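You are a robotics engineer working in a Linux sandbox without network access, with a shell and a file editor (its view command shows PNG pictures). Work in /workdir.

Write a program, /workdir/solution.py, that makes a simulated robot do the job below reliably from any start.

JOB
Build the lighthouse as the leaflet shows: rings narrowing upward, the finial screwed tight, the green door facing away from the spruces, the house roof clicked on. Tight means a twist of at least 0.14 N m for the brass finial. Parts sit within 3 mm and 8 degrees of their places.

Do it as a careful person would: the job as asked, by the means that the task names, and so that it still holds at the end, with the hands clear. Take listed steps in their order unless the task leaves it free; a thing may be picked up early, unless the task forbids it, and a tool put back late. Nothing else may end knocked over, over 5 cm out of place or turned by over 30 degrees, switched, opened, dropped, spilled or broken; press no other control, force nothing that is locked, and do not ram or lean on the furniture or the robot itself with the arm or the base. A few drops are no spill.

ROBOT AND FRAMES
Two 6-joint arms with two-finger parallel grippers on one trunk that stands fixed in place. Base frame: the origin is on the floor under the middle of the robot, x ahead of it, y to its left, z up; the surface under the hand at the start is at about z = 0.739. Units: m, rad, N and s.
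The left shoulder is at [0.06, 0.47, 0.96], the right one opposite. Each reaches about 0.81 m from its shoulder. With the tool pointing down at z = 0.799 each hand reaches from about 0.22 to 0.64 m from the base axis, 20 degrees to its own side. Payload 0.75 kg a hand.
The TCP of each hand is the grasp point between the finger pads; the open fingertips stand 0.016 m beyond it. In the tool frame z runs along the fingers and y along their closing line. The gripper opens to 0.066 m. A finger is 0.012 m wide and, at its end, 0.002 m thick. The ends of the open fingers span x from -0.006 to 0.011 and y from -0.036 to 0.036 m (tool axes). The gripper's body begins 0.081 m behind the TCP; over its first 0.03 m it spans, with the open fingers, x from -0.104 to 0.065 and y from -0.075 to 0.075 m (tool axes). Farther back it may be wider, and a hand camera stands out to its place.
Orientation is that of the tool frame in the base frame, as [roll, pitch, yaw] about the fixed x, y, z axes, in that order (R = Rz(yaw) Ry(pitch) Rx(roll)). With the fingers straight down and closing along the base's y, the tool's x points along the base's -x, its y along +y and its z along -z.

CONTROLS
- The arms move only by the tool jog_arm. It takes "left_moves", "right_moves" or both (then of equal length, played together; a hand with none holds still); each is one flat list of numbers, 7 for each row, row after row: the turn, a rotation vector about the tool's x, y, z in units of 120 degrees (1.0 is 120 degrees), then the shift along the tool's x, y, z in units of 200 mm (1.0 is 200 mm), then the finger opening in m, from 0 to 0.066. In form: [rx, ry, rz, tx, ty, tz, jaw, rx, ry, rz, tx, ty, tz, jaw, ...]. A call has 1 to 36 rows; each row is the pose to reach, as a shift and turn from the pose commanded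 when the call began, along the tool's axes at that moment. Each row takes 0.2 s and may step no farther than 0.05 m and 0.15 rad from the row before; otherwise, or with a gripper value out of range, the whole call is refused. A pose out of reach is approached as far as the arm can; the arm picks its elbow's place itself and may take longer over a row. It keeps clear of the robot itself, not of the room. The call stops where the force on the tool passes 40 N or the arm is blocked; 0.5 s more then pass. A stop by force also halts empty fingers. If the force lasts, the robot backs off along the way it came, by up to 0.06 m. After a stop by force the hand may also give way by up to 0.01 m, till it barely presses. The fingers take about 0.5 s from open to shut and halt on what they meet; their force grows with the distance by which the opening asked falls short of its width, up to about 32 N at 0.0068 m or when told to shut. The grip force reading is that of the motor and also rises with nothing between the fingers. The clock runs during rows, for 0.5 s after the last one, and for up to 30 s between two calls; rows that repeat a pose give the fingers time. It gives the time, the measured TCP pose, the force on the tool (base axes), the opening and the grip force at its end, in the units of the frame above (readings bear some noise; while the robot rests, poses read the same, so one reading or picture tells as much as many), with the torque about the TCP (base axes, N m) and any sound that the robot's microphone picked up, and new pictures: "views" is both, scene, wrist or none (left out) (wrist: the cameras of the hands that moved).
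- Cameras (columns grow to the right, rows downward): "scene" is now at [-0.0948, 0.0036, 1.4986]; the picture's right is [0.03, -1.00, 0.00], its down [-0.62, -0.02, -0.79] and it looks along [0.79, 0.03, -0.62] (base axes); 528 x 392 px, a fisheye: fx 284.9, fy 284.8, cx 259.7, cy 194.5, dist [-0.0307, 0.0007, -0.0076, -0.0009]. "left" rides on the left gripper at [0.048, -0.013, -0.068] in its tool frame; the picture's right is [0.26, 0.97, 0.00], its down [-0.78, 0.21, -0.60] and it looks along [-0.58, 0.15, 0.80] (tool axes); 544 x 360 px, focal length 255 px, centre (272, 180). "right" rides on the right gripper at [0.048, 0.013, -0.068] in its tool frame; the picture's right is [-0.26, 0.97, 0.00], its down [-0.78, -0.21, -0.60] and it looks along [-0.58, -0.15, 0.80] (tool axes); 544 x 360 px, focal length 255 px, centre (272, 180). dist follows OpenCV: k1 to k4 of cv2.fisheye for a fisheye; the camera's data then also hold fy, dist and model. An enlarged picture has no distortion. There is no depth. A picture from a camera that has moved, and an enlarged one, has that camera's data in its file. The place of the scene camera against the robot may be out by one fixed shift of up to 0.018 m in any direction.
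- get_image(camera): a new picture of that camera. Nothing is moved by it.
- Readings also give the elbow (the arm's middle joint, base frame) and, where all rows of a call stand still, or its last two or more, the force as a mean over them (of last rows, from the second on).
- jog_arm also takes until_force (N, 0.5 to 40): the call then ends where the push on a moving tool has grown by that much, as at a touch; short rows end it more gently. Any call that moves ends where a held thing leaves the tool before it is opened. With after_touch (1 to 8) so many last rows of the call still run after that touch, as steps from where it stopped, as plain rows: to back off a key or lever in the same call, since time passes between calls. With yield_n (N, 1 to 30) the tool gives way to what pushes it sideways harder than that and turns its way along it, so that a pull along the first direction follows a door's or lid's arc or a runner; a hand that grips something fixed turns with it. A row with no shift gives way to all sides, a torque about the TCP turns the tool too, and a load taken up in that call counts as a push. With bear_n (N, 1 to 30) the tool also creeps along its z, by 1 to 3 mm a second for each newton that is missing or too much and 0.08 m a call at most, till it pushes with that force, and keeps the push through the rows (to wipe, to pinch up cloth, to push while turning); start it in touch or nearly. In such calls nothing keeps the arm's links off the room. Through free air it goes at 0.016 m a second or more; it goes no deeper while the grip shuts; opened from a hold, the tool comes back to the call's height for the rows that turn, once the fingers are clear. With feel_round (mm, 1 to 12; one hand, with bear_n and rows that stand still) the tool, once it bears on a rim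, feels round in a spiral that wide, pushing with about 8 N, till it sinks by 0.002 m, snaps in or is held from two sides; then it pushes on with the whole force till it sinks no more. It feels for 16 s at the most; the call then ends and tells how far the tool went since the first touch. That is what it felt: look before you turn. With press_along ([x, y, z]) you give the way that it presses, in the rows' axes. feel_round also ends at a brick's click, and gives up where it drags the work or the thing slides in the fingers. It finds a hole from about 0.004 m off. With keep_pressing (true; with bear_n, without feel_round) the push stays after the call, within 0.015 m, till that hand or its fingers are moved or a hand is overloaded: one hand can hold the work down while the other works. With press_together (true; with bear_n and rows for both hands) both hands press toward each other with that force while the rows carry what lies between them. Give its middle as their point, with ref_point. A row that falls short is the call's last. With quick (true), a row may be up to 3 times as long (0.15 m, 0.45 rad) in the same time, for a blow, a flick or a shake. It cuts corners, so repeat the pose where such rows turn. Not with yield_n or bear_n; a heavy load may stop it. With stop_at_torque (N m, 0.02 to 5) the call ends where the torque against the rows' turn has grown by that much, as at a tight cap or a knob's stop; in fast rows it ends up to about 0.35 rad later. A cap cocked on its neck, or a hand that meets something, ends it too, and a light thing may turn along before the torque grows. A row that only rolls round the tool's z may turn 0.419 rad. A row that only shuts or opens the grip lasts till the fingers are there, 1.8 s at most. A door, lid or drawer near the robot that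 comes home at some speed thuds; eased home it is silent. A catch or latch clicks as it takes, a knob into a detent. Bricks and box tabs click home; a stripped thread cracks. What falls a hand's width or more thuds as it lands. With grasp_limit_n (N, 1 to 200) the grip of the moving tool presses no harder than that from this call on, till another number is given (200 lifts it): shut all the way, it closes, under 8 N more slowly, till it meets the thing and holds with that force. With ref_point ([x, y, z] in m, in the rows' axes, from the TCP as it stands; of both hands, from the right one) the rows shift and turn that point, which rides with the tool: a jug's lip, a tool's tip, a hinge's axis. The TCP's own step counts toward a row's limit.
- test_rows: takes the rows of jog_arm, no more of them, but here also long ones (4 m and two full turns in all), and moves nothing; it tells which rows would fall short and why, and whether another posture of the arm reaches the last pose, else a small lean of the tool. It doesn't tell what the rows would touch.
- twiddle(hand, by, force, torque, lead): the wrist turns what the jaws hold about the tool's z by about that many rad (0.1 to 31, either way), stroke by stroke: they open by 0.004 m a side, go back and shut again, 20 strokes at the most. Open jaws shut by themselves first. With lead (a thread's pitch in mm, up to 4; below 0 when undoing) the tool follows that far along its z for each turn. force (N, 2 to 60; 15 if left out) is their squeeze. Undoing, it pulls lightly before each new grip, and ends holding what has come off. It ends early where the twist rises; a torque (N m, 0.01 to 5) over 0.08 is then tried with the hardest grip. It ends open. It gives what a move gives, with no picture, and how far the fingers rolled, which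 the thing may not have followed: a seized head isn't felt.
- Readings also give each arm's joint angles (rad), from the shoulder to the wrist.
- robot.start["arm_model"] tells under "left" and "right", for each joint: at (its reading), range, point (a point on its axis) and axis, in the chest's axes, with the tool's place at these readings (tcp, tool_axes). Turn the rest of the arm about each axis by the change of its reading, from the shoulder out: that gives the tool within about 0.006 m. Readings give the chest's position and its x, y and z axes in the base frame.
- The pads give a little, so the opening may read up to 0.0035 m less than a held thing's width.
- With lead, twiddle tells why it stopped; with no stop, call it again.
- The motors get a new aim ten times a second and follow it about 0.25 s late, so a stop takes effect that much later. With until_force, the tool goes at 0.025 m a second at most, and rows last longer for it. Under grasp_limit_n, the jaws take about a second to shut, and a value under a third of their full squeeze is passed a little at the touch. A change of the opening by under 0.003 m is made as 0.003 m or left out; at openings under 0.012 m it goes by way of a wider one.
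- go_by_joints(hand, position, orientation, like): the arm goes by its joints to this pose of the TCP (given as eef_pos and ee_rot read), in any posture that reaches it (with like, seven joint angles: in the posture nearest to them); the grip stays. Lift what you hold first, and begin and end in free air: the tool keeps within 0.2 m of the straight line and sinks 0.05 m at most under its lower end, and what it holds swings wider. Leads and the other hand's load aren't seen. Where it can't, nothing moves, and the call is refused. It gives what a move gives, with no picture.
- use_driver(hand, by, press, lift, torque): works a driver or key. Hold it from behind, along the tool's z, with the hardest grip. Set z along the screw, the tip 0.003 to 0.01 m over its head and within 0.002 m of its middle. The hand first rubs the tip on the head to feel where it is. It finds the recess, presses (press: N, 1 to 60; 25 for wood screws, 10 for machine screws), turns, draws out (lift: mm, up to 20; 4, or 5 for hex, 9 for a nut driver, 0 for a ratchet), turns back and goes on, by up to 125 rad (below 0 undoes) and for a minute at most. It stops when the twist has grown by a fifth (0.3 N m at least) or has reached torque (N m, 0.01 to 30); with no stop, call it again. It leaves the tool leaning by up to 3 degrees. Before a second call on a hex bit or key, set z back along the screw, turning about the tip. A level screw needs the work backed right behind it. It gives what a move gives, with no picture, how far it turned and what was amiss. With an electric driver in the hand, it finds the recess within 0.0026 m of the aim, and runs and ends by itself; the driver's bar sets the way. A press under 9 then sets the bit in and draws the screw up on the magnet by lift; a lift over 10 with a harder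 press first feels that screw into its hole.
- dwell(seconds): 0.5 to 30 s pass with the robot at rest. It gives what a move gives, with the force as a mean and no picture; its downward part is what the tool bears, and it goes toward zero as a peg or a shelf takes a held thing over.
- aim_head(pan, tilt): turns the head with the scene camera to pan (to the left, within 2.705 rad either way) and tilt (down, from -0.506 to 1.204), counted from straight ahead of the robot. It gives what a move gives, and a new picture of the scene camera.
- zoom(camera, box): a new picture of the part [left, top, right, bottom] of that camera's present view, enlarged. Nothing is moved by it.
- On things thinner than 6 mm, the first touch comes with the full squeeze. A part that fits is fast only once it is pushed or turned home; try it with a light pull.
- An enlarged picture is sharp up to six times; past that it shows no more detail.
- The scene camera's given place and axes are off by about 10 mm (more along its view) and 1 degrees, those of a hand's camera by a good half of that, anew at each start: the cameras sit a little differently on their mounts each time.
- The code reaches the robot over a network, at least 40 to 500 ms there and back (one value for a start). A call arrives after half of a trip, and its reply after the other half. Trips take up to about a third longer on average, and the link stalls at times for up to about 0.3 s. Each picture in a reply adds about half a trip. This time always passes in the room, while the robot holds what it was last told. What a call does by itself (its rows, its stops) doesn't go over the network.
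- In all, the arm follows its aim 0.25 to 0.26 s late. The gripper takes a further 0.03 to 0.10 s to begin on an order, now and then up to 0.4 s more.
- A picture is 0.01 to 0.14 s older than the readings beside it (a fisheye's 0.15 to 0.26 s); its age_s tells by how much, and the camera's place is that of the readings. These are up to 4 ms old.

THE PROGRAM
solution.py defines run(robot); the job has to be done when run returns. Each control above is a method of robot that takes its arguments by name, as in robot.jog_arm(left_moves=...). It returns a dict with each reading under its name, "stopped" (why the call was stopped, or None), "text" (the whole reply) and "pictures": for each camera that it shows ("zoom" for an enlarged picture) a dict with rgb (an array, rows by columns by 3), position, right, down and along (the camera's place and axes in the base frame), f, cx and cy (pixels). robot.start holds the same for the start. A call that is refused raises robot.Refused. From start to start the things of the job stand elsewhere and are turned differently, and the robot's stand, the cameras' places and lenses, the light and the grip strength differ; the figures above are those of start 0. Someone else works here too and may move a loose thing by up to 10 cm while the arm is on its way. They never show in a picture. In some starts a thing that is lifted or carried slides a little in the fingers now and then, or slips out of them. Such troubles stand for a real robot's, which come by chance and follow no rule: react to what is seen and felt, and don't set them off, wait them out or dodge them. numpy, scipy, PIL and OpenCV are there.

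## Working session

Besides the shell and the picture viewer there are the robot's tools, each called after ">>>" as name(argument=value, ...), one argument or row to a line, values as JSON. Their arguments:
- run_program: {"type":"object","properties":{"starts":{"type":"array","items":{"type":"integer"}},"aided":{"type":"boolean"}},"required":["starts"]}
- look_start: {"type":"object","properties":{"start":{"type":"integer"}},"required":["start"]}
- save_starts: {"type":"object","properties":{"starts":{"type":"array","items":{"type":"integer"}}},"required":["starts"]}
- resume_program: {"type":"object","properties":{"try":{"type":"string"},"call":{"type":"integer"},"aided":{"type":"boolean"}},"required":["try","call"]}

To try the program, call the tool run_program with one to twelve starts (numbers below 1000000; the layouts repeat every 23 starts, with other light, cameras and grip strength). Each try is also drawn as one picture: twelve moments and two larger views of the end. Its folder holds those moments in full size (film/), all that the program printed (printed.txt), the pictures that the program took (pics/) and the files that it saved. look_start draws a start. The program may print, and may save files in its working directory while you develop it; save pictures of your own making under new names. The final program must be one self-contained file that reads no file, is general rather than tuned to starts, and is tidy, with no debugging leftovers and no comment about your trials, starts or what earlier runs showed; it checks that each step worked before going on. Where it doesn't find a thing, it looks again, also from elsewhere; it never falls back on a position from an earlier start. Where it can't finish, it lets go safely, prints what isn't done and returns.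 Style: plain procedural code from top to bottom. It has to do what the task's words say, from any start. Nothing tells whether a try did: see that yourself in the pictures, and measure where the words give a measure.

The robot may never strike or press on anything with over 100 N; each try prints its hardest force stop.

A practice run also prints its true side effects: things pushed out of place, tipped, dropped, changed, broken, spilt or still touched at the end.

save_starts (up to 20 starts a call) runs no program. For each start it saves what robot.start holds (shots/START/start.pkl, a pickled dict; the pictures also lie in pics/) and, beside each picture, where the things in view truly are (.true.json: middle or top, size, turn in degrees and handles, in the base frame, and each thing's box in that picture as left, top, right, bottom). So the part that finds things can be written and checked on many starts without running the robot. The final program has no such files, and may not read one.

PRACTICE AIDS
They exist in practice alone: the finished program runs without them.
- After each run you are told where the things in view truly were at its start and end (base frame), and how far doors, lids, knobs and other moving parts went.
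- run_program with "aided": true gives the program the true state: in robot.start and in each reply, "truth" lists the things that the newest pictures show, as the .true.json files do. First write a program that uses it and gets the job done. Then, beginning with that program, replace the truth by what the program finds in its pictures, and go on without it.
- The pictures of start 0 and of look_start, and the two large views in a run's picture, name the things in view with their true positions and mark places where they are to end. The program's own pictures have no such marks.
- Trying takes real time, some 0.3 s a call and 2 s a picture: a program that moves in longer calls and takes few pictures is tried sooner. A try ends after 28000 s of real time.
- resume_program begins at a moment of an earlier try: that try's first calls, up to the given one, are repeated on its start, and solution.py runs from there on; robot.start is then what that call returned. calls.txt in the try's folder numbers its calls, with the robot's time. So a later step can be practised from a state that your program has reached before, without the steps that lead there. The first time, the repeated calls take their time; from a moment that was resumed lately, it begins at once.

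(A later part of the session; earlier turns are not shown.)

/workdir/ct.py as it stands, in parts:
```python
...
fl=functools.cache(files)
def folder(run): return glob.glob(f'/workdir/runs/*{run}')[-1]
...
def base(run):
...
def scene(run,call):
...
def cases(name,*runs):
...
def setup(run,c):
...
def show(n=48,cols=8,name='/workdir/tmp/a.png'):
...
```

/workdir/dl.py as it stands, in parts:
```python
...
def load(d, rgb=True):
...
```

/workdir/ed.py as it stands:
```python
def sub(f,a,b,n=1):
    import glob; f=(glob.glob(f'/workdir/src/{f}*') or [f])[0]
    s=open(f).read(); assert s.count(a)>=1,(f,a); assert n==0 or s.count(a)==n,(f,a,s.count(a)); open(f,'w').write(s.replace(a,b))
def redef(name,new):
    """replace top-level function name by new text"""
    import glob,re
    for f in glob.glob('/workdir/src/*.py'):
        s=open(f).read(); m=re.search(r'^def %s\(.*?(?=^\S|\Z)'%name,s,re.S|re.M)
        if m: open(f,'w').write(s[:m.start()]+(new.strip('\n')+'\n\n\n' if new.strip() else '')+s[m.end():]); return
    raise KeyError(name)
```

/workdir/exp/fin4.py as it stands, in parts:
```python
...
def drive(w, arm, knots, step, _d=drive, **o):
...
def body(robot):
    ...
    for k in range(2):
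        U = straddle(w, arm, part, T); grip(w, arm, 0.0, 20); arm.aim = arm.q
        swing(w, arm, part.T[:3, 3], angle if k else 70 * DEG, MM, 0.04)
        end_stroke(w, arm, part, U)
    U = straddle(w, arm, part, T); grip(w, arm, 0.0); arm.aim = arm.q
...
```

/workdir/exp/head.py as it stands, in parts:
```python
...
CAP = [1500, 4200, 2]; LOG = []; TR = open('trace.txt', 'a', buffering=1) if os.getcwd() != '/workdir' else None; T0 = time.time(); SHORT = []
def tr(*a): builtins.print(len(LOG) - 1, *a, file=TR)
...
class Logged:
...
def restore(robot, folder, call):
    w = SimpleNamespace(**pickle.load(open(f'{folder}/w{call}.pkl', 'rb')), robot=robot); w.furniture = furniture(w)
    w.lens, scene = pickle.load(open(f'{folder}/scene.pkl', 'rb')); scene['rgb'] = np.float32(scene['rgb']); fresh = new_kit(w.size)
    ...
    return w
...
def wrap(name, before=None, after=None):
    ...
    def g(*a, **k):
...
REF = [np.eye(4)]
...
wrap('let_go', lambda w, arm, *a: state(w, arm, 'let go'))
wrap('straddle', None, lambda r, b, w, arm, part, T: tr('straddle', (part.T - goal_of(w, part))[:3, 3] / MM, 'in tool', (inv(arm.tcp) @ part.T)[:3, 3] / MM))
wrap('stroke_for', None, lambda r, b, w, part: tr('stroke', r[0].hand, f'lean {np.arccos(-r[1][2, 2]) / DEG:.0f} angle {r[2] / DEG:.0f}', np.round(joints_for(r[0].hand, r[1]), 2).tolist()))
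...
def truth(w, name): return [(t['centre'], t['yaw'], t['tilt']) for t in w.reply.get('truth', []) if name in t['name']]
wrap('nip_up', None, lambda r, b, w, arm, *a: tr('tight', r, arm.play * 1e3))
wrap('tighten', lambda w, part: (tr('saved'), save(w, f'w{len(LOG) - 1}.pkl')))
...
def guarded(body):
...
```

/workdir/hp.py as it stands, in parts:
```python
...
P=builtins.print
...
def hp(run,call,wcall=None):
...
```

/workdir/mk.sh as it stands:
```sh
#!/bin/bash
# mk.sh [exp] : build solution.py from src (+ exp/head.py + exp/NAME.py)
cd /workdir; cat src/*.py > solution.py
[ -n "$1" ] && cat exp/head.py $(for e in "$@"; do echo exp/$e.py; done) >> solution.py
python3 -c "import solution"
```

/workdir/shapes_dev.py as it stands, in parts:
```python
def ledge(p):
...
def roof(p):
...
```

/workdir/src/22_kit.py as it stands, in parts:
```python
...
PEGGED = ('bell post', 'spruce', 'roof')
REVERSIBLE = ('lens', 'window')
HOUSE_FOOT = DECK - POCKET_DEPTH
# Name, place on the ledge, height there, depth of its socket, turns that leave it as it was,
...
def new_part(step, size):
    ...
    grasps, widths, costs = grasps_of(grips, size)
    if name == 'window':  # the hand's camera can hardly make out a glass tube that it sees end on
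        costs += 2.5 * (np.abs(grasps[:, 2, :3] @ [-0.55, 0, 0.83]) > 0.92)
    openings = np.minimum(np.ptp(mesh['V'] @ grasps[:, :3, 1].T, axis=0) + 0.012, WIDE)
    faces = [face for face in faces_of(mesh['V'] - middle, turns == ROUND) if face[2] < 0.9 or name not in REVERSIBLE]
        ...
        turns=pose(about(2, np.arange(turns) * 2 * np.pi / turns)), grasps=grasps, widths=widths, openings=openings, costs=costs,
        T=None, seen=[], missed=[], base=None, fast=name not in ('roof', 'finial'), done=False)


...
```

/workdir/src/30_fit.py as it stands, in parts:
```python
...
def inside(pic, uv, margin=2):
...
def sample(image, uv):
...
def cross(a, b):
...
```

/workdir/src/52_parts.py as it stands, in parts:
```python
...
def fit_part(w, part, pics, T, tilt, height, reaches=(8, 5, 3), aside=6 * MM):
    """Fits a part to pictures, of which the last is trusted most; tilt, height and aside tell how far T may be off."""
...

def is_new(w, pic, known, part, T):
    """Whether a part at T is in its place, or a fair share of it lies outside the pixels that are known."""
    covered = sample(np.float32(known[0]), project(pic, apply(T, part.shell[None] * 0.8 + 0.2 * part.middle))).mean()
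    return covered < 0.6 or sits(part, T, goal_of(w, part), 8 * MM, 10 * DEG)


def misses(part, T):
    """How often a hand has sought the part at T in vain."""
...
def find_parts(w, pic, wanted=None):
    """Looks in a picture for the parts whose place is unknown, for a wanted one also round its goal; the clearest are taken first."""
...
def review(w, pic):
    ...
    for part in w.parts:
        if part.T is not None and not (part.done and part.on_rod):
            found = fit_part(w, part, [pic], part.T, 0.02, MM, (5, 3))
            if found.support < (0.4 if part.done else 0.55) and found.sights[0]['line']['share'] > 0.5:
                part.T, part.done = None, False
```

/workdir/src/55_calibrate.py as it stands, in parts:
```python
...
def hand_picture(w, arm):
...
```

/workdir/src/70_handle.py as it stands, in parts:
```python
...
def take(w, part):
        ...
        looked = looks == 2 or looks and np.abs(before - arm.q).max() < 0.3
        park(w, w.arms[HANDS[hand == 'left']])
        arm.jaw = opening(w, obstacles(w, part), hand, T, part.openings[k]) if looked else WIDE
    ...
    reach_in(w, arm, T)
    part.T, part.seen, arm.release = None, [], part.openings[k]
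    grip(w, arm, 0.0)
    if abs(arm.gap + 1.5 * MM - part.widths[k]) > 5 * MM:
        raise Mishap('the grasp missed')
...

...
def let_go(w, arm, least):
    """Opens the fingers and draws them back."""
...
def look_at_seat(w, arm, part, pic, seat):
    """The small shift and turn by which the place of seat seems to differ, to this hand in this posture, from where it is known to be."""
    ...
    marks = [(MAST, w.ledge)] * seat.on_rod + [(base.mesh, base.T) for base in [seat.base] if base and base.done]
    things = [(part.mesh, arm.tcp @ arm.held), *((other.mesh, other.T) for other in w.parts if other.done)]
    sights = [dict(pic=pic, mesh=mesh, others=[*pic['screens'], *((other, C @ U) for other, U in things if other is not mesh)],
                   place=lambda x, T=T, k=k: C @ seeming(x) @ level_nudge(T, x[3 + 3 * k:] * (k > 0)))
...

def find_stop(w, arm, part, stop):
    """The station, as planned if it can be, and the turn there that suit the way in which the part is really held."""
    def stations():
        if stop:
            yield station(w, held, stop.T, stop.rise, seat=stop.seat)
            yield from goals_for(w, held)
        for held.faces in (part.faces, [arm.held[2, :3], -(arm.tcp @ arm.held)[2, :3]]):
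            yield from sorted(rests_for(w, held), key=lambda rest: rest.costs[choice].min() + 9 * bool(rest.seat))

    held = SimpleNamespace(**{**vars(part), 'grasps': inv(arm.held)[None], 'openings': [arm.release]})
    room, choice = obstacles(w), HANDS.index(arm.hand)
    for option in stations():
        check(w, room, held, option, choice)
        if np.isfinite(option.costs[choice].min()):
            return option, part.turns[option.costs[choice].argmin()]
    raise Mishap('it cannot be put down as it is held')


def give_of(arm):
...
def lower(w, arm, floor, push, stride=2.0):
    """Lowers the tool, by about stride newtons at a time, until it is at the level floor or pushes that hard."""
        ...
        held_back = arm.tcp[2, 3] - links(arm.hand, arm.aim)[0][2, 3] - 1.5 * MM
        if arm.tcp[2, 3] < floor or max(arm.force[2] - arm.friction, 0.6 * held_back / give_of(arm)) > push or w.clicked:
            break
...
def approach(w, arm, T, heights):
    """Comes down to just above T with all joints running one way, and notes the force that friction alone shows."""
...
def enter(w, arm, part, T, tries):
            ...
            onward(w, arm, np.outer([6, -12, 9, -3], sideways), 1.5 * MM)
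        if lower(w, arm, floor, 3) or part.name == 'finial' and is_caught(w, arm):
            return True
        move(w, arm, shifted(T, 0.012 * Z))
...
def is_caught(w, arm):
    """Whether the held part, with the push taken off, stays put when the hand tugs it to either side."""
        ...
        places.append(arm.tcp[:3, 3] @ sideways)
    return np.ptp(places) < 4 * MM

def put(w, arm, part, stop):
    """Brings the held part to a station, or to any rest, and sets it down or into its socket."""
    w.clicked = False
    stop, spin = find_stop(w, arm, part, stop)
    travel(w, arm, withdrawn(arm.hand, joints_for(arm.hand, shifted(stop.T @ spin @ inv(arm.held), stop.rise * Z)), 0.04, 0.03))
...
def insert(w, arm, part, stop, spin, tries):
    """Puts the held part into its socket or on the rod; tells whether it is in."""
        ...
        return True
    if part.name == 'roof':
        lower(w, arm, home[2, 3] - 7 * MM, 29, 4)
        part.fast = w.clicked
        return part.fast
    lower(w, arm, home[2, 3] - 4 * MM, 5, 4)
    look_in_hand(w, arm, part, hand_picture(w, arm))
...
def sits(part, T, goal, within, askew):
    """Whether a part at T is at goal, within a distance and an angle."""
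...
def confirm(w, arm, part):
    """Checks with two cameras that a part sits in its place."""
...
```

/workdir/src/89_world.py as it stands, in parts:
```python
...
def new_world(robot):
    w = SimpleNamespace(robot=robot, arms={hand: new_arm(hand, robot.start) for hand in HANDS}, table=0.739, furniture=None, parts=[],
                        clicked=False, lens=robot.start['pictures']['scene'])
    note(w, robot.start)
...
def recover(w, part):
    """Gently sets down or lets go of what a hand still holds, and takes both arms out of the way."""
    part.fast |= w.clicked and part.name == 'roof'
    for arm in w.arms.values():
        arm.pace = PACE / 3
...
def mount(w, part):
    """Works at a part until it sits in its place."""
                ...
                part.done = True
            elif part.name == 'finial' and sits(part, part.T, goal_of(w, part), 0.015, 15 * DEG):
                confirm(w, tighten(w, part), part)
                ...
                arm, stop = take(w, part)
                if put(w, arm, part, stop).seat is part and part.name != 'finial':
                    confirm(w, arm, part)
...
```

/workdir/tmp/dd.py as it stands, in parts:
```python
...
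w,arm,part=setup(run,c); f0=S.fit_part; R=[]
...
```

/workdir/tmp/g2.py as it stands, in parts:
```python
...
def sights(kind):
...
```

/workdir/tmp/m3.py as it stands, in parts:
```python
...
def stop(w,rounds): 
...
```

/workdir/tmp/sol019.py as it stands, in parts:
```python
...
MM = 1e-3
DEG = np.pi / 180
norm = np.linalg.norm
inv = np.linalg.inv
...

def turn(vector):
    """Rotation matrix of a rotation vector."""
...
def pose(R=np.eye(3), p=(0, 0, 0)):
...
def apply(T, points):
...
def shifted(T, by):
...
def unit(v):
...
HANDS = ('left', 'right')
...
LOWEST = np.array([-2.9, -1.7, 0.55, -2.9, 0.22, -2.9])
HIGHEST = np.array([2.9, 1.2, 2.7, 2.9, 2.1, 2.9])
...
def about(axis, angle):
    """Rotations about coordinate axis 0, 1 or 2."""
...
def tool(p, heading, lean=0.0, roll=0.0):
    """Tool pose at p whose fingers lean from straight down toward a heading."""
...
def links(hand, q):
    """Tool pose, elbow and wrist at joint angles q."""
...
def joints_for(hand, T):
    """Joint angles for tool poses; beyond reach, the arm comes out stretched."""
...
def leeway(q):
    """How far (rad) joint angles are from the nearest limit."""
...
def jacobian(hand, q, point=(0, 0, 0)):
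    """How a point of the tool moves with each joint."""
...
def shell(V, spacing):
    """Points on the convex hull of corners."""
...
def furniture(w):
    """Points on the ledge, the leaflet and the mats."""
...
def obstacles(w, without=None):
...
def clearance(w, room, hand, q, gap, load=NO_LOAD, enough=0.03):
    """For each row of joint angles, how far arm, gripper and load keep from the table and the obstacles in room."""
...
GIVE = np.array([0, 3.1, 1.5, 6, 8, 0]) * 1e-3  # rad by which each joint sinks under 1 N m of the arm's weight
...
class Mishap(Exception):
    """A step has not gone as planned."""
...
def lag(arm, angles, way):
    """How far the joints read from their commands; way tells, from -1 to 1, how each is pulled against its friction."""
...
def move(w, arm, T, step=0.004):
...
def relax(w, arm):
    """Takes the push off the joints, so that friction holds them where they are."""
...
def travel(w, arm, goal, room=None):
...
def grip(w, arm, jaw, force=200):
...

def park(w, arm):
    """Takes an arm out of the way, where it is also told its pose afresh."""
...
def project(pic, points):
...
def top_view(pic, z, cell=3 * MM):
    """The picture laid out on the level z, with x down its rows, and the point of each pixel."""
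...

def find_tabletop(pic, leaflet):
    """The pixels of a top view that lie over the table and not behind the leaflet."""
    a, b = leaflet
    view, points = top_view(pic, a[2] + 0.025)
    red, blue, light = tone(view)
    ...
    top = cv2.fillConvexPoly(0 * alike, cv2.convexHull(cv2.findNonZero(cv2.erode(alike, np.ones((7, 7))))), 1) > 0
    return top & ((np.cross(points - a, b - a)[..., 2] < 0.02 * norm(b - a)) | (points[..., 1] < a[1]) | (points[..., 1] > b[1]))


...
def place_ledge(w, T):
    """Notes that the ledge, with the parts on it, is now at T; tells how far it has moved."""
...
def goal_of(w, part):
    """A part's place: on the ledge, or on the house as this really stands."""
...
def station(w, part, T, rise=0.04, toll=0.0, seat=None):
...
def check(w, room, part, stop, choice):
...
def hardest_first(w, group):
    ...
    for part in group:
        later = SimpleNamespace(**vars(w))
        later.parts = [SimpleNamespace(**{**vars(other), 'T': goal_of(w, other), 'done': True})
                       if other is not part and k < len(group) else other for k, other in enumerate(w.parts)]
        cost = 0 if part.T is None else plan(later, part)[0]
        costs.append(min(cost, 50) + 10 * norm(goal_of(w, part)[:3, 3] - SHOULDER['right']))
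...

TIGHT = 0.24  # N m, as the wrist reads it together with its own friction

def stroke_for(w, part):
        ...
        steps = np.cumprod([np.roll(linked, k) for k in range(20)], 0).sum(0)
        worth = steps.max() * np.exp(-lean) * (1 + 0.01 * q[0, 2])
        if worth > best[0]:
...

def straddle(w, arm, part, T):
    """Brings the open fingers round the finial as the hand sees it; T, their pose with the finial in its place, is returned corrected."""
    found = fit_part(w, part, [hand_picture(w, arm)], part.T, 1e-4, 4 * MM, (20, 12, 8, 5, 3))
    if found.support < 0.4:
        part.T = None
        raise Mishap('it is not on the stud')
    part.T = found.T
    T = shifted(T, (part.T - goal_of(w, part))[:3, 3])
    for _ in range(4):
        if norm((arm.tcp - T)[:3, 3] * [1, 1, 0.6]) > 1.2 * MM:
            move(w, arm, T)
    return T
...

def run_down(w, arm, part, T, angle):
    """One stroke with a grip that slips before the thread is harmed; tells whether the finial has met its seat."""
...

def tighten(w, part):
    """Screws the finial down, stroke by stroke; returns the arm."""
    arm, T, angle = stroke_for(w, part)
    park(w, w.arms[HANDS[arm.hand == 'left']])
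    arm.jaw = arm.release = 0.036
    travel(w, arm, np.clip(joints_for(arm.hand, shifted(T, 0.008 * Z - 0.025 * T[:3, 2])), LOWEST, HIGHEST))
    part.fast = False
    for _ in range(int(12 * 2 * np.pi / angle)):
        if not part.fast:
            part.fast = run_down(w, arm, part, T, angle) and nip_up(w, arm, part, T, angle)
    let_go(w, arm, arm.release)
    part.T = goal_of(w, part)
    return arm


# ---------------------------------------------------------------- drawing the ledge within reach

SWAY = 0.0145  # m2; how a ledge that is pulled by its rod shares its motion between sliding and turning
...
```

```bash
cd /workdir && grep -h -o "heard: [a-z ,]*" runs/0{19,20,21}*/trace.txt | sort | uniq -c; cp -r src tmp/src_before_026; python3 - <<'E'
from ed import *
sub('10','''def turn(vector):''','''def altered(record, **changes):
    return SimpleNamespace(**{**vars(record), **changes})


def turn(vector):''')
sub('60','''        later = SimpleNamespace(**vars(w))
        later.parts = [SimpleNamespace(**{**vars(other), 'T': goal_of(w, other), 'done': True})
                       if other is not part and k < len(group) else other for k, other in enumerate(w.parts)]
''','''        later = altered(w, parts=[altered(other, T=goal_of(w, other), done=True) if other is not part and k < len(group) else other
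                                  for k, other in enumerate(w.parts)])
''')
redef('find_stop','''
def find_stop(w, arm, part, stop):
    """The station, as planned if it can be, and the turn there that suit the way in which the part is really held."""
    def stations():
        if stop:
            yield station(w, held, stop.T, stop.rise, seat=stop.seat)
            yield from (altered(goal, seat=part) for goal in goals_for(w, held))
        for faces in (part.faces, [arm.held[2, :3], -(arm.tcp @ arm.held)[2, :3]]):
            yield from sorted(rests_for(w, altered(held, faces=faces)), key=lambda rest: rest.costs[choice].min() + 9 * bool(rest.seat))

    held = altered(part, grasps=inv(arm.held)[None], openings=[arm.release])
    room, choice = obstacles(w), HANDS.index(arm.hand)
    for option in stations():
        check(w, room, held, option, choice)
        if np.isfinite(option.costs[choice].min()):
            return option, part.turns[option.costs[choice].argmin()]
    raise Mishap('it cannot be put down as it is held')
''')
sub('70','''    things = [(part.mesh, arm.tcp @ arm.held), *((other.mesh, other.T) for other in w.parts if other.done)]
''','''    things = [(other.mesh, other.T) for other in w.parts if other.done] + [(part.mesh, part.T if arm.held is None else arm.tcp @ arm.held)]
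''')
sub('70',' > push or w.clicked:',' > push:')
sub('70','''        if lower(w, arm, floor, 3) or part.name == 'finial' and is_caught(w, arm):
''','''        sunk = lower(w, arm, floor, 3)
        if is_caught(w, arm) if part.name == 'finial' else sunk:
''')
sub('70','np.ptp(places) < 4 * MM','np.ptp(places) < 6 * MM')
sub('70','''    w.clicked = False
''','')
sub('70','''    if part.name == 'roof':
        lower(w, arm, home[2, 3] - 7 * MM, 29, 4)
        part.fast = w.clicked
        return part.fast
''','')
sub('22','''    if name == 'window':  # the hand's camera can hardly make out a glass tube that it sees end on
        costs += 2.5 * (np.abs(grasps[:, 2, :3] @ [-0.55, 0, 0.83]) > 0.92)
''','''    costs += UNCLEAR_END_ON.get(name, 0) * (np.abs(grasps[:, 2, :3] @ [-0.55, 0, 0.83]) > 0.92)
''')
sub('22','''HOUSE_FOOT =''','''UNCLEAR_END_ON = dict(window=2.5, finial=1)  # costs of the grasps in which the hand's camera looks along these parts
HOUSE_FOOT =''')
sub('50','''    a, b = leaflet
    view, points = top_view(pic, a[2] + 0.025)''','''    view, points = top_view(pic, leaflet[0, 2] + 0.025)''')
sub('50','''    return top & ((np.cross(points - a, b - a)[..., 2] < 0.02 * norm(b - a)) | (points[..., 1] < a[1]) | (points[..., 1] > b[1]))
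''','''    return top & (behind(leaflet, points) < 0.02)
''')
sub('50','''def find_tabletop(''','''def behind(leaflet, points):
    """How far points lie behind the line on which the leaflet stands; below zero also beside the leaflet."""
    a, b = leaflet
    return np.where((a[1] < points[..., 1]) & (points[..., 1] < b[1]), np.cross(points - a, unit(b - a))[..., 2], -1)


def find_tabletop(''')
sub('45','''def park(w, arm):''','''def other_arm(w, arm):
    return w.arms[HANDS[arm.hand == 'left']]


def park(w, arm):''')
sub('70',"park(w, w.arms[HANDS[hand == 'left']])","park(w, other_arm(w, arm))")
sub('80',"park(w, w.arms[HANDS[arm.hand == 'left']])","park(w, other_arm(w, arm))")
open('src/72_press.py','w').write('''# ---------------------------------------------------------------- clicking the roof on

ASTRIDE = 0.026  # opening of the fingers that press on the roof
FIRM = 31  # N; more than any catch takes


def press_for(w, part):
    """The arm and the tool's pose, leaning little, with a fingertip on either slope of the roof."""
    heading, lean, flip = np.array(list(itertools.product(range(0, 360, 15), range(0, 41, 5), (0, 180)))).T * DEG
    T = goal_of(w, part) @ tool(4 * MM * Z, heading, lean, heading + flip) @ pose(p=np.array([-3.8, 0, -26]) * MM)
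    room, best = obstacles(w, part), (0,)
    for arm in w.arms.values():
        q, raised = joints_for(arm.hand, np.array([T, shifted(T, 0.03 * Z)]))
        worth = np.minimum(np.minimum(leeway(q), leeway(raised)), 0.2) * np.exp(-lean - 2 * np.abs(T[:, 2, 1])) * (1 + 0.01 * q[:, 2])
        worth *= clearance(w, room, arm.hand, q, ASTRIDE) > 4 * MM
        if worth.max() > best[0]:
            best = worth.max(), arm, T[worth.argmax()]
    if best[0] == 0:
        raise Mishap('no hand can press on it')
    return best[1:]


def press_on(w, part):
    """Presses the roof straight down, harder step by step, until it clicks; returns the arm."""
    arm, T = press_for(w, part)
    park(w, other_arm(w, arm))
    arm.jaw = ASTRIDE
    travel(w, arm, joints_for(arm.hand, shifted(T, 0.03 * Z)))
    T = look_at_seat(w, arm, part, hand_picture(w, arm), part).change @ T
    approach(w, arm, T, (12, 4))
    lower(w, arm, T[2, 3] - 8 * MM, 3)
    for _ in range(11):
        if not w.clicked and arm.force[2] < FIRM and arm.tcp[2, 3] > T[2, 3] - 0.01:
            drive(w, arm, [arm.aim, arm.aim - 4 * GIVE * jacobian(arm.hand, arm.q, 0.016 * Z)[:, 2]], 2 * MM)
    part.fast = w.clicked or arm.force[2] >= FIRM
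    let_go(w, arm, ASTRIDE)
    return arm


''')
sub('75','TIGHT = 0.24  # N m, as the wrist reads it together with its own friction','''SEATED, TIGHT, AMPLE = 0.14, 0.22, 0.27  # N m, as the wrist reads a twist together with its own friction
LEAD = 0.2 * MM  # by which the hand sinks for each rad
MOST_TURNS = 20''')
redef('swing','''
def swing(w, arm, axis, angle, sink):
    """Turns the tool clockwise about the upright line through a point while it sinks."""
    share = np.linspace(0, 1, 25)
    poses = pose(about(2, -angle * share), axis - np.outer(share ** 0.5, sink * Z)) @ shifted(links(arm.hand, arm.aim)[0], -axis)
    drive(w, arm, joints_for(arm.hand, poses), 0.043)
''')
redef('straddle','''
def straddle(w, arm, part, T):
    """Brings the open fingers round the finial, where the hand sees the tower; T is their pose, counted from there."""
    part.T = look_at_seat(w, arm, part, hand_picture(w, arm), part).change @ goal_of(w, part)
    axis = part.T[:3, 3]
    place_ledge(w, shifted(w.ledge, (part.T - goal_of(w, part))[:3, 3] * [1, 1, 0]))
    for _ in range(8):
        if norm(((arm.tcp - T)[:3, 3] - axis) * [1, 1, 0.6]) > 1.2 * MM:
            move(w, arm, shifted(T, axis))
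    return axis
'''.replace('''    part.T = look_at_seat(w, arm, part, hand_picture(w, arm), part).change @ goal_of(w, part)
    axis = part.T[:3, 3]
    place_ledge(w, shifted(w.ledge, (part.T - goal_of(w, part))[:3, 3] * [1, 1, 0]))
''','''    known = goal_of(w, part)[:3, 3]
    axis = apply(look_at_seat(w, arm, part, hand_picture(w, arm), part).change, known)
    place_ledge(w, shifted(w.ledge, (axis - known) * [1, 1, 0]))
'''))
redef('end_stroke','')
redef('nip_up','')
redef('run_down','''
def stroke(w, arm, part, T, force, angles):
    """Grips the finial, turns it by one angle after another until the twist is ample, lets go and turns back; returns the greatest twist."""
    axis, twist, turned = straddle(w, arm, part, T), 0, 0
    grip(w, arm, 0.0, force)
    if arm.gap < 0.01:
        part.T = None
        raise Mishap('it is not on the stud')
    arm.aim = arm.q
    for angle in angles:
        if twist < AMPLE:
            swing(w, arm, axis, angle, angle * LEAD)
            twist, turned = max(twist, arm.torque[2]), turned + angle
    w.turns += turned / (2 * np.pi)
    relax(w, arm)
    grip(w, arm, arm.release)
    swing(w, arm, axis, -turned, 0)
    return twist
''')
redef('tighten','''
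def tighten(w, part):
    """Runs the finial down with a grip that slips before the thread is harmed, and nips it up with the full grip; returns the arm."""
    if w.turns >= MOST_TURNS:
        raise Mishap('it does not get tight')
    arm, T, angle = stroke_for(w, part)
    park(w, other_arm(w, arm))
    arm.jaw = arm.release = 0.036
    travel(w, arm, np.clip(joints_for(arm.hand, shifted(T, 0.008 * Z - 0.025 * T[:3, 2])), LOWEST, HIGHEST))
    T, part.fast = shifted(T, -goal_of(w, part)[:3, 3]), False
    while not part.fast and w.turns < MOST_TURNS:
        if stroke(w, arm, part, T, 20, [angle - 30 * DEG, 15 * DEG, 15 * DEG]) > SEATED:
            part.fast = stroke(w, arm, part, T, 200, [7.5 * DEG] * 7) > TIGHT
    let_go(w, arm, arm.release)
    part.T = goal_of(w, part)
    return arm
''')
sub('75','''        worth = steps.max() * np.exp''','''        worth = (steps.max() - 2) * np.exp''')
sub('89','clicked=False, lens','clicked=False, turns=0, lens')
sub('89','''    part.fast |= w.clicked and part.name == 'roof'
''','')
sub('89','''            elif part.name == 'finial' and sits''','''            elif part.name == 'roof' and sits(part, part.T, goal_of(w, part), 4.5 * MM, 10 * DEG):
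                confirm(w, press_on(w, part), part)
            elif part.name == 'finial' and sits''')
sub('89',".seat is part and part.name != 'finial':",".seat is part and part.fast:")
sub('70','''    part.T, part.seen, arm.release = None, [], part.openings[k]
''','''    part.T, part.seen, arm.release = None, [], part.openings[k]
    part.fast, w.clicked = part.name not in FASTENED, False
''')
sub('22',"fast=name not in ('roof', 'finial')","fast=name not in FASTENED")
sub('22',"REVERSIBLE = ","FASTENED = ('roof', 'finial')\nREVERSIBLE = ")
E
cat tmp/dd.py hp.py; grep -n "found\|PRINT" runs/021_start1/trace.txt runs/021_start10/trace.txt | awk -F: '{print $1, $3, $4}' | cut -c6-120 | awk '$2>100'
```

```text
     11 heard: snap
      4 heard: thud
import sys; sys.path.insert(0,'/workdir')
from ct import *
run,c=[x for x in cases('locate',sys.argv[1]) if x[1]['call']>=int(sys.argv[2])][0]
w,arm,part=setup(run,c); f0=S.fit_part; R=[]
def g(w,p,*a,**k):
    r=f0(w,p,*a,**k)
    if p.name==part.name: R.append(r)
    return r
watch_ledge(w); pic=scene_picture(w); review(w,pic); S.fit_part=g; t=time.time(); S.find_parts(w,pic,part); P(time.time()-t,part.name,part.T is not None and (part.T[:3,3]/MM,part.found.support,part.found.score/MM),goal_of(w,part)[:3,3]/MM)
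part.T=None; known=explained(w,pic)
for r in sorted(R,key=lambda r:-r.score)[:6]: P(f'tilt {np.arccos(min(r.T[2,2],1))/DEG:.0f}',r.T[:3,3]/MM,round(r.score/MM),round(r.support,2),is_new(pic,known,part,r.T))
# hand picture of a call in a run: hp(run, call) -> w, arm, pic
import sys,glob,pickle,builtins
sys.path.insert(0,'/workdir')
from solution import *
import solution as S
from cp import files
from PIL import Image
P=builtins.print
S.tr=lambda *a:None
_c={}
def hp(run,call,wcall=None):
    d=glob.glob(f'/workdir/runs/*{run}')[-1]
    if run not in _c: _c[run]=files(run)
    F,L=_c[run]
    ws=sorted(int(f.split('/w')[-1][:-4]) for f in glob.glob(d+'/w[0-9]*.pkl'))
    w=restore(None,d,wcall if wcall is not None else max([k for k in ws if k<=call] or ws[:1]))
    k=call
    while 'left_eef_pos' not in L[k][2]: k-=1
    note(w,L[k][2]); (cam,p),=L[call][2]['pictures'].items(); p=dict(p,rgb=np.array(Image.open(F[call]).convert('RGB')))
    w.truth=L[call][2].get('truth')
    if cam=='zoom': return w,None,dict(prepare(p,w.gain),camera=w.head)
    arm=w.arms[cam]; w.robot=SimpleNamespace(get_image=lambda camera:dict(pictures={camera:p}))
    return w,arm,hand_picture(w,arm)
def crop(pic,uv,size=420,pad=14,marks=()):
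    c=(uv.min(0)+uv.max(0))/2; half=(uv.max(0)-uv.min(0)).max()/2+pad; k=size/2/half; A=np.array([[k,0,size/2-k*c[0]],[0,k,size/2-k*c[1]]])
    im=cv2.warpAffine(pic['rgb'],A,(size,size),flags=cv2.INTER_CUBIC).clip(0,255).astype(np.uint8)
    for p in marks:
        q=A@[*p,1]; cv2.circle(im,(int(q[0]*16),int(q[1]*16)),12,(255,0,255),-1,cv2.LINE_AA,4)
    return im
def sheet(ims,cols,name='/workdir/tmp/a.png'):
    ims=list(ims)+[ims[0]*0]*(-len(ims)%cols); Image.fromarray(np.vstack([np.hstack(ims[i:i+cols]) for i in range(0,len(ims),cols)])).save(name)
021_start1/trace.txt 102 PRINT bell post  stopped in row 28 (right hand)
021_start1/trace.txt 123 PRINT ledge moved 134.9 
021_start1/trace.txt 136 PRINT ledge moved 61.4 
021_start10/trace.txt 113 PRINT ledge moved 82.0 
021_start10/trace.txt 247 PRINT unconfirmed house 
021_start10/trace.txt 479 PRINT roof  it does not go in
021_start10/trace.txt 545 PRINT roof  it cannot be put down as it is held
021_start10/trace.txt 547 PRINT right arm  it cannot be put down as it is held
021_start10/trace.txt 548 PRINT right arm  it cannot be put down as it is held
021_start10/trace.txt 569 found house None 
021_start10/trace.txt 569 found roof [394.3  58.8 792.7] tilt 6 0.90 
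021_start10/trace.txt 689 PRINT roof  it does not go in
021_start10/trace.txt 828 PRINT roof  it does not go in
021_start10/trace.txt 1398 PRINT finial  it is not on the stud
021_start10/trace.txt 1416 found house None 
021_start10/trace.txt 1416 found finial None 
021_start10/trace.txt 1418 found house None 
021_start10/trace.txt 1418 found finial None 
021_start10/trace.txt 1420 found house None 
021_start10/trace.txt 1420 found finial None 
021_start10/trace.txt 1422 found house [686.4 294.7 763.2] tilt 86 0.77 
021_start10/trace.txt 1422 found finial None 
021_start10/trace.txt 1424 found finial None 
021_start10/trace.txt 1426 found finial None 
021_start10/trace.txt 1430 found finial None 
021_start10/trace.txt 1432 found finial None 
021_start10/trace.txt 1435 found finial None 
021_start10/trace.txt 1438 found finial None 
021_start10/trace.txt 1441 found finial None 
021_start10/trace.txt 1444 PRINT finial  it is nowhere to be seen
021_start10/trace.txt 1459 found house None 
021_start10/trace.txt 1459 found finial None 
021_start10/trace.txt 1461 found house None 
021_start10/trace.txt 1461 found finial None 
021_start10/trace.txt 1463 found house None 
021_start10/trace.txt 1463 found finial None 
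021_start10/trace.txt 1465 found house [671.  267.8 755.9] tilt 88 0.75 
021_start10/trace.txt 1465 found finial None 
021_start10/trace.txt 1467 found finial None 
021_start10/trace.txt 1469 found finial None 
021_start10/trace.txt 1473 found finial None 
021_start10/trace.txt 1475 found finial None 
021_start10/trace.txt 1478 found finial None 
021_start10/trace.txt 1481 found finial None 
021_start10/trace.txt 1484 found finial None 
021_start10/trace.txt 1487 PRINT finial  it is nowhere to be seen
021_start10/trace.txt 1502 found house None 
021_start10/trace.txt 1502 found finial None 
021_start10/trace.txt 1504 found house None 
021_start10/trace.txt 1504 found finial None 
021_start10/trace.txt 1506 found house None 
021_start10/trace.txt 1506 found finial None 
021_start10/trace.txt 1508 found house [697.3 290.  773.2] tilt 135 0.75 
021_start10/trace.txt 1508 found finial None 
021_start10/trace.txt 1510 found finial None 
021_start10/trace.txt 1512 found finial None 
021_start10/trace.txt 1516 found finial None 
021_start10/trace.txt 1518 found finial None 
021_start10/trace.txt 1521 found finial None 
021_start10/trace.txt 1524 found finial None 
021_start10/trace.txt 1527 found finial None 
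021_start10/trace.txt 1530 PRINT finial  it is nowhere to be seen
021_start10/trace.txt 1545 found house None 
021_start10/trace.txt 1545 found finial None 
021_start10/trace.txt 1547 found house None 
021_start10/trace.txt 1547 found finial None 
021_start10/trace.txt 1549 found house None 
021_start10/trace.txt 1549 found finial None 
021_start10/trace.txt 1551 found house [698.2 293.9 753.3] tilt 84 0.76 
021_start10/trace.txt 1551 found finial None 
021_start10/trace.txt 1553 found finial None 
021_start10/trace.txt 1555 found finial None 
021_start10/trace.txt 1559 found finial None 
021_start10/trace.txt 1561 found finial None 
021_start10/trace.txt 1564 found finial None 
021_start10/trace.txt 1567 found finial None 
021_start10/trace.txt 1570 found finial None 
021_start10/trace.txt 1573 PRINT finial  it is nowhere to be seen
021_start10/trace.txt 1588 found house None 
021_start10/trace.txt 1588 found finial None 
021_start10/trace.txt 1590 found house None 
021_start10/trace.txt 1590 found finial [845.  334.7 746.2] tilt 95 0.78 
021_start10/trace.txt 1592 PRINT finial  no grasp leads to its place
021_start10/trace.txt 1607 found house None 
021_start10/trace.txt 1607 found finial None 
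021_start10/trace.txt 1609 found house None 
021_start10/trace.txt 1609 found finial None 
021_start10/trace.txt 1611 found house None 
021_start10/trace.txt 1611 found finial None 
021_start10/trace.txt 1613 found house [698.2 294.1 753.5] tilt 83 0.78 
021_start10/trace.txt 1613 found finial None 
021_start10/trace.txt 1615 found finial None 
021_start10/trace.txt 1617 found finial None 
021_start10/trace.txt 1621 found finial None 
021_start10/trace.txt 1623 found finial None 
021_start10/trace.txt 1626 found finial None 
021_start10/trace.txt 1629 found finial None 
021_start10/trace.txt 1632 found finial None 
021_start10/trace.txt 1635 PRINT finial  it is nowhere to be seen
021_start10/trace.txt 1650 found house None 
021_start10/trace.txt 1650 found finial None 
021_start10/trace.txt 1652 found house None 
021_start10/trace.txt 1652 found finial [845.4 333.2 745.1] tilt 90 0.86 
021_start10/trace.txt 1654 PRINT finial  no grasp leads to its place
021_start10/trace.txt 1657 PRINT NOT DONE finial 
021_start10/trace.txt 1681 found house None 
021_start10/trace.txt 1681 found finial None 
021_start10/trace.txt 1683 found house None 
021_start10/trace.txt 1683 found finial None 
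021_start10/trace.txt 1685 found house None 
021_start10/trace.txt 1685 found finial None 
021_start10/trace.txt 1687 found house [686.8 295.6 763.6] tilt 86 0.80 
021_start10/trace.txt 1687 found finial None 
021_start10/trace.txt 1699 PRINT house  the grasp missed
021_start10/trace.txt 1721 found house [ 699.6 -119.   779.5] tilt 140 0.57 
021_start10/trace.txt 1721 found finial None 
021_start10/trace.txt 1721 PRINT house  no grasp leads to its place
021_start10/trace.txt 1736 found house [ 688.1 -110.7  775.7] tilt 142 0.56 
021_start10/trace.txt 1736 found finial None 
021_start10/trace.txt 1736 PRINT house  no grasp leads to its place
021_start10/trace.txt 1751 found house None 
021_start10/trace.txt 1751 found finial None 
021_start10/trace.txt 1753 found house None 
021_start10/trace.txt 1753 found finial None 
021_start10/trace.txt 1755 found house None 
021_start10/trace.txt 1755 found finial None 
021_start10/trace.txt 1757 found house None 
021_start10/trace.txt 1757 found finial None 
021_start10/trace.txt 1759 found house None 
021_start10/trace.txt 1759 found finial None 
021_start10/trace.txt 1761 found house None 
021_start10/trace.txt 1761 found finial None 
021_start10/trace.txt 1765 found house None 
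021_start10/trace.txt 1765 found finial None 
021_start10/trace.txt 1767 found house [ 820.  -483.   761.7] tilt 100 0.81 
021_start10/trace.txt 1767 found finial None 
021_start10/trace.txt 1769 PRINT house  no grasp leads to its place
021_start10/trace.txt 1784 found house None 
021_start10/trace.txt 1784 found finial None 
021_start10/trace.txt 1786 found house None 
021_start10/trace.txt 1786 found finial None 
021_start10/trace.txt 1788 found house None 
021_start10/trace.txt 1788 found finial None 
021_start10/trace.txt 1790 found house None 
021_start10/trace.txt 1790 found finial None 
021_start10/trace.txt 1792 found house None 
021_start10/trace.txt 1792 found finial None 
021_start10/trace.txt 1794 found house [399.   64.6 758. ] tilt 180 0.73 
021_start10/trace.txt 1794 found finial None 
021_start10/trace.txt 1796 PRINT house  no grasp leads to its place
021_start10/trace.txt 1811 found house None 
021_start10/trace.txt 1811 found finial None 
021_start10/trace.txt 1813 found house None 
021_start10/trace.txt 1813 found finial None 
021_start10/trace.txt 1815 found house None 
021_start10/trace.txt 1815 found finial None 
021_start10/trace.txt 1817 found house None 
021_start10/trace.txt 1817 found finial None 
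021_start10/trace.txt 1819 found house None 
021_start10/trace.txt 1819 found finial None 
021_start10/trace.txt 1821 found house None 
021_start10/trace.txt 1821 found finial None 
021_start10/trace.txt 1825 found house None 
021_start10/trace.txt 1825 found finial None 
021_start10/trace.txt 1827 found house [ 811.8 -475.5  765.4] tilt 100 0.81 
021_start10/trace.txt 1827 found finial None 
021_start10/trace.txt 1829 PRINT house  no grasp leads to its place
021_start10/trace.txt 1844 found house None 
021_start10/trace.txt 1844 found finial None 
021_start10/trace.txt 1846 found house None 
021_start10/trace.txt 1846 found finial None 
021_start10/trace.txt 1848 found house None 
021_start10/trace.txt 1848 found finial None 
021_start10/trace.txt 1850 found house None 
021_start10/trace.txt 1850 found finial None 
021_start10/trace.txt 1852 found house None 
021_start10/trace.txt 1852 found finial None 
021_start10/trace.txt 1854 found house None 
021_start10/trace.txt 1854 found finial None 
021_start10/trace.txt 1858 found house None 
021_start10/trace.txt 1858 found finial None 
021_start10/trace.txt 1860 found house None 
021_start10/trace.txt 1860 found finial None 
021_start10/trace.txt 1863 found house None 
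021_start10/trace.txt 1863 found finial None 
021_start10/trace.txt 1866 found house None 
021_start10/trace.txt 1866 found finial None 
021_start10/trace.txt 1869 found house [ 468.8 -408.9  763.1] tilt 100 0.76 
021_start10/trace.txt 1869 found finial None 
021_start10/trace.txt 1874 PRINT house  it is not where it was
021_start10/trace.txt 1892 found house None 
021_start10/trace.txt 1892 found finial None 
```

```bash
cd /workdir && python3 - <<'E'
from ed import *
redef('is_new','''
def is_new(w, pic, known, part, T):
    """Whether a part at T is in its place, or else before the leaflet, within the picture and not mostly on pixels that are known."""
    uv = project(pic, apply(T, part.shell[None] * 0.8 + 0.2 * part.middle))
    shown = sample(np.float32(known[0]), uv).mean() < 0.6 and inside(pic, uv).mean() > (0.95 if 'hand' in pic else 0.5)
    return shown and behind(w.leaflet, apply(T, part.middle)) < -0.25 * part.radius or sits(part, T, goal_of(w, part), 8 * MM, 10 * DEG)
''')
sub('exp/head.py',"""wrap('straddle', None, lambda r, b, w, arm, part, T: tr('straddle', (part.T - goal_of(w, part))[:3, 3] / MM, 'in tool', (inv(arm.tcp) @ part.T)[:3, 3] / MM))""",
"""wrap('straddle', None, lambda r, b, w, arm, part, T: tr('straddle', (r - part.T[:3, 3]) / MM, 'in tool', apply(inv(arm.tcp), r) / MM))
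wrap('press_for', None, lambda r, b, w, part: (REF.__setitem__(0, r[1]), tr('press', r[0].hand, f'lean {np.arccos(min(-r[1][2, 2], 1)) / DEG:.0f}', np.round(joints_for(r[0].hand, r[1]), 2).tolist())))
wrap('drive', None, lambda r, b, w, arm, *a, **k: sys._getframe(2).f_code.co_name == 'press_on' and tr('  push', (arm.tcp - REF[0])[:3, 3] / MM, 'F', arm.force, f'gap {arm.gap / MM:.1f}'))""")
sub('exp/head.py',"wrap('nip_up', None, lambda r, b, w, arm, *a: tr('tight', r, arm.play * 1e3))","wrap('stroke', None, lambda r, b, w, arm, *a: tr('twist', r, f'turns {w.turns:.1f} {time.time() - T0:.0f}s'))")
sub('exp/head.py',"robot=robot); w.furniture","robot=robot); vars(w).setdefault('turns', 0); w.furniture")
E
./mk.sh full; cat > tmp/f1.py <<'E'
import sys; sys.path.insert(0,'/workdir')
from ct import *
for call in (1422,1465,1508,1551,1590,1652,1767,1794,1827,1869):
    w,arm,pic=hp('021_start10',call,None); 
    for p in w.parts:
        if p.name in('house','finial'): p.T=None; p.done=False; p.missed=[]
    S.find_parts(w,pic,w.parts[-1]); P(call,[(p.name,p.T[:3,3]/MM,round(p.found.support,2),round(p.found.score/MM), behind(w.leaflet,p.T[:3,3])/MM) for p in w.parts if p.name in('house','finial') and p.T is not None])
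P(w.leaflet/MM)
if S.IMS: show()
E
python3 tmp/f1.py
cat > tmp/f2.py <<'E'
import sys; sys.path.insert(0,'/workdir')
from ct import *
for run in '019_start0 019_start7 020_start2 020_start4 020_start6 020_start9 021_start8 021_start11'.split():
    cs=pickle.load(open(folder(run)+'/cases.pkl','rb')); c=cs[-1]; w,arm,part=setup(run,c); L=fl(run)[1]
    k=max(i for i in range(11,len(L)) if all(l[0]=='zoom' for l in L[i-10:i+1])); pic=scene(run,k); out=[]
    for p in w.parts:
        if p.T is not None and (not p.on_rod or p.name in ('dome','finial')):
            f=fit_part(w,p,[pic],p.T,0.02,MM,(5,3)); g=fit_part(w,p,[pic],shifted(p.T,0.04*Y*np.sign(p.T[1,3]-w.ledge[1,3])),0.02,MM,(5,3)); out.append(f"{p.name[:4]} {f.support:.2f}/{f.sights[0]['line']['share']:.1f}({g.support:.1f})")
    P(run[2:],*out)
E
python3 tmp/f2.py
```

```text
1422 []
1465 []
1508 []
1551 []
1590 []
1652 []
1767 []
1794 []
1827 []
1869 []
[[ 690.7 -136.1  734.6]
 [ 676.9  313.4  734.6]]
9_start0 spru 0.69/0.3(0.0) spru 0.79/0.9(0.0) spru 0.82/0.9(0.0) hous 0.61/0.3(0.2) bell 0.82/0.9(0.0) shed 0.78/0.9(0.0) roof 0.86/0.8(0.0) chim 0.73/0.8(0.0) dome 0.00/0.8(0.0) fini 0.04/1.0(0.0)
9_start7 spru 0.82/0.9(0.0) bell 0.79/0.9(0.0) spru 0.82/0.9(0.0) hous 0.60/0.3(0.2) spru 0.77/0.9(0.0) shed 0.85/0.8(0.0) roof 0.95/0.8(0.0) chim 0.78/0.8(0.0) dome 0.00/0.8(0.0) fini 0.04/1.0(0.0)
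0_start2 shed 0.13/0.9(0.0) spru 0.00/0.9(0.0) spru 0.00/0.6(0.0) bell 0.02/0.9(0.0) spru 0.00/0.9(0.0) hous 0.16/0.3(0.2) roof 0.00/0.9(0.0) chim 0.00/0.8(0.0) dome 0.00/0.9(0.0) fini 0.69/1.0(0.0)
0_start4 spru 0.78/0.9(0.0) spru 0.77/1.0(0.0) spru 0.80/0.9(0.0) hous 0.00/0.0(0.2) shed 0.82/0.8(0.0) bell 0.03/0.9(0.2) roof 0.00/0.3(0.0) chim 0.00/0.0(0.0) dome 0.00/1.0(0.0) fini 0.87/1.0(0.0)
0_start6 shed 0.00/1.0(0.0) hous 0.26/0.3(0.0) bell 0.04/0.6(0.0) spru 0.00/0.9(0.0) spru 0.00/1.0(0.0) spru 0.00/1.0(0.0) roof 0.00/0.6(0.0) chim 0.00/0.7(0.0) dome 0.00/0.9(0.0) fini 0.87/1.0(0.3)
0_start9 hous 0.70/0.3(0.2) shed 0.81/0.9(0.0) spru 0.80/0.7(0.0) spru 0.79/0.9(0.0) spru 0.80/0.9(0.0) bell 0.72/0.9(0.0) roof 0.95/0.8(0.0) chim 0.81/0.7(0.0) dome 0.00/0.9(0.0) fini 0.75/1.0(0.0)
1_start8 shed 0.85/0.8(0.0) spru 0.76/0.9(0.0) bell 0.77/0.9(0.0) spru 0.80/0.9(0.0) hous 0.58/0.3(0.2) spru 0.81/0.9(0.0) roof 0.94/0.8(0.0) chim 0.47/0.7(0.0) dome 0.95/0.7(0.0) fini 0.86/0.9(0.0)
1_start11 spru 0.83/0.6(0.0) spru 0.82/0.8(0.0) shed 0.82/0.7(0.0) spru 0.83/0.4(0.0) hous 0.47/0.4(0.3) bell 0.82/0.9(0.0) roof 0.95/0.9(0.0) chim 0.83/0.8(0.0) dome 0.94/0.7(0.0) fini 0.78/0.8(0.0)
```

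```bash
cd /workdir && python3 - <<'E'
from ed import *
sub('52','''        if part.T is not None and not (part.done and part.on_rod):
''','''        built_in = part.done and (part.on_rod or any(other.base is part and other.done for other in w.parts))
        if part.T is not None and not built_in:
''')
sub('52','(0.4 if part.done else 0.55)','(0.3 if part.done else 0.55)')
E
./mk.sh full; cat > tmp/f3.py <<'E'
import sys; sys.path.insert(0,'/workdir')
from ct import *
for run in '019_start0 019_start5 019_start7 020_start2 020_start4 020_start6 020_start9 021_start1 021_start8 021_start10 021_start11'.split():
    cs=[c for r,c in cases('look_in_hand',run) if base(run).parts[c['part']].name=='roof']
    if not cs: continue
    w,arm,part=setup(run,cs[-1]); w.furniture=furniture(w); a,T=S.press_for(w,part); q=joints_for(a.hand,T)
    tips=[apply(inv(goal_of(w,part))@T,np.array([x,y,16])*MM)/MM for x in(-1.3,8.9) for y in (-13,13)]
    P(run,a.hand,f'lean {np.arccos(min(-T[2,2],1))/DEG:.0f}',np.round(q,2).tolist(),[round(t[2]-(23.4*w.size-abs(t[1])*15.7/23),1) for t in tips], (links(a.hand,q-4*GIVE*jacobian(a.hand,q,.016*Z)[:,2])[0]-T)[:3,3]/MM)
E
python3 tmp/f3.py
cat > exp/fin6.py <<'E'
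def again(robot, run, call, hand):
    w = restore(robot, '/workdir/runs/' + run, call); arm = w.arms[hand]
    arm.way = np.zeros(6); arm.command = links(hand, arm.angles - lag(arm, arm.angles, arm.way))[0]; arm.aim = arm.q
    return w, arm
def body(robot):
    w, arm = again(robot, '021_start1', 998, 'left'); part = w.parts[-1]; arm.jaw = 0.036
    mount(w, part)
CAP[:2] = 120, 700
run = guarded(body)
E
./mk.sh fin6
```

```text
019_start0 right lean 0 [0.89, 0.83, 1.07, 0.0, 1.24, -1.78] [np.float64(0.8), np.float64(0.8), np.float64(0.8), np.float64(0.8)] [-0.9 -1.1 -4.2]
019_start5 right lean 0 [0.9, 0.97, 0.81, 0.0, 1.36, 0.36] [np.float64(-0.3), np.float64(-0.3), np.float64(-0.3), np.float64(-0.3)] [-0.9 -1.2 -4.6]
019_start7 right lean 0 [0.89, 0.94, 0.88, -0.0, 1.33, 1.67] [np.float64(0.8), np.float64(0.8), np.float64(0.8), np.float64(0.8)] [-0.9 -1.2 -4.5]
020_start2 right lean 0 [0.95, 0.96, 0.8, 0.0, 1.38, -1.75] [np.float64(-0.0), np.float64(-0.0), np.float64(-0.0), np.float64(-0.0)] [-0.8 -1.2 -4.6]
020_start4 right lean 0 [0.9, 0.97, 0.79, 0.0, 1.39, 0.39] [np.float64(1.2), np.float64(1.2), np.float64(1.2), np.float64(1.2)] [-0.9 -1.1 -4.6]
020_start6 right lean 10 [0.85, 0.89, 0.93, 0.01, 1.15, -0.08] [np.float64(0.6), np.float64(0.6), np.float64(-1.1), np.float64(-1.1)] [-1.1 -1.3 -5.1]
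020_start9 right lean 5 [0.92, 0.95, 0.84, -0.08, 1.32, -1.66] [np.float64(-0.4), np.float64(-0.7), np.float64(0.5), np.float64(0.2)] [-1.  -1.2 -4.7]
021_start1 left lean 0 [-0.97, 0.7, 1.34, 0.0, 1.1, -1.59] [np.float64(0.6), np.float64(0.6), np.float64(0.6), np.float64(0.6)] [-0.8  1.2 -3.6]
021_start8 right lean 0 [0.71, 0.55, 1.61, -0.0, 0.99, 1.61] [np.float64(1.2), np.float64(1.2), np.float64(1.2), np.float64(1.2)] [-1.  -0.9 -3. ]
021_start10 left lean 0 [-0.87, 0.78, 1.2, 0.0, 1.17, -1.83] [np.float64(0.7), np.float64(0.7), np.float64(0.7), np.float64(0.7)] [-1.   1.1 -3.9]
021_start11 right lean 0 [0.9, 0.83, 1.04, 0.0, 1.27, -2.27] [np.float64(-0.4), np.float64(-0.4), np.float64(-0.4), np.float64(-0.4)] [-0.9 -1.1 -4.2]
```

>>> resume_program(
  try="021_start1",
  call=1107,
  aided=true,
)

```text
start 1: the program ran to its end; ended at 2290 s after 36 calls; force stops 0; side effects: none; picture: runs/026_start1/film.png
truly, at the start (base frame, m): granite ledge middle [0.47, -0.033, 0.844], turned -170.0 degrees; tower plinth middle [0.463, 0.292, 0.759], turned 22.0 degrees; large red ring middle [0.561, 0.297, 0.763], turned 175.0 degrees; large white ring middle [0.4, 0.394, 0.763], turned 41.0 degrees; medium red ring middle [0.613, 0.159, 0.755], turned 167.0 degrees; medium white ring middle [0.379, 0.287, 0.756], turned -101.0 degrees; small red ring middle [0.567, 0.428, 0.755], turned 16.0 degrees; small white ring middle [0.501, 0.182, 0.763], turned -150.0 degrees; railed gallery middle [0.51, 0.372, 0.763], turned -87.0 degrees; amber lens middle [0.368, -0.304, 0.747], turned 19.0 degrees; lantern window middle [0.376, -0.356, 0.749], turned -31.0 degrees; lantern dome middle [0.632, 0.264, 0.763], turned -148.0 degrees;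 keeper house middle [0.556, -0.192, 0.77], turned -79.0 degrees; brick chimney middle [0.399, -0.404, 0.752], turned -21.0 degrees; oil shed middle [0.678, -0.26, 0.754], turned -21.0 degrees; toy spruce middle [0.63, -0.159, 0.771], turned -32.0 degrees
truly, at the end (base frame, m): granite ledge middle [0.359, 0.026, 0.844], turned -146.0 degrees; large red ring middle [0.438, 0.044, 0.778], turned 40.0 degrees; large white ring middle [0.438, 0.044, 0.798], turned -92.0 degrees; medium red ring middle [0.438, 0.043, 0.818], turned 143.0 degrees; medium white ring middle [0.438, 0.044, 0.838], turned -29.0 degrees; small red ring middle [0.438, 0.044, 0.858], turned -175.0 degrees; small white ring middle [0.438, 0.044, 0.878], turned -159.0 degrees; railed gallery middle [0.438, 0.044, 0.897], turned -168.0 degrees; amber lens middle [0.438, 0.044, 0.908], turned 179.0 degrees; lantern window middle [0.439, 0.043, 0.91], turned 94.0 degrees; lantern dome middle [0.438, 0.044, 0.933], turned -168.0 degrees; keeper house middle [0.336, 0.042, 0.769], turned -146.0 degrees; oil shed middle [0.27, 0.009, 0.77], turned 34.0 degrees; toy spruce middle [0.382, -0.026, 0.781], turned 31.0 degrees; toy spruce middle [0.294, -0.046, 0.781], turned -71.0 degrees; toy spruce middle [0.343, -0.051, 0.781], turned -39.0 degrees
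37 calls 333s;
```

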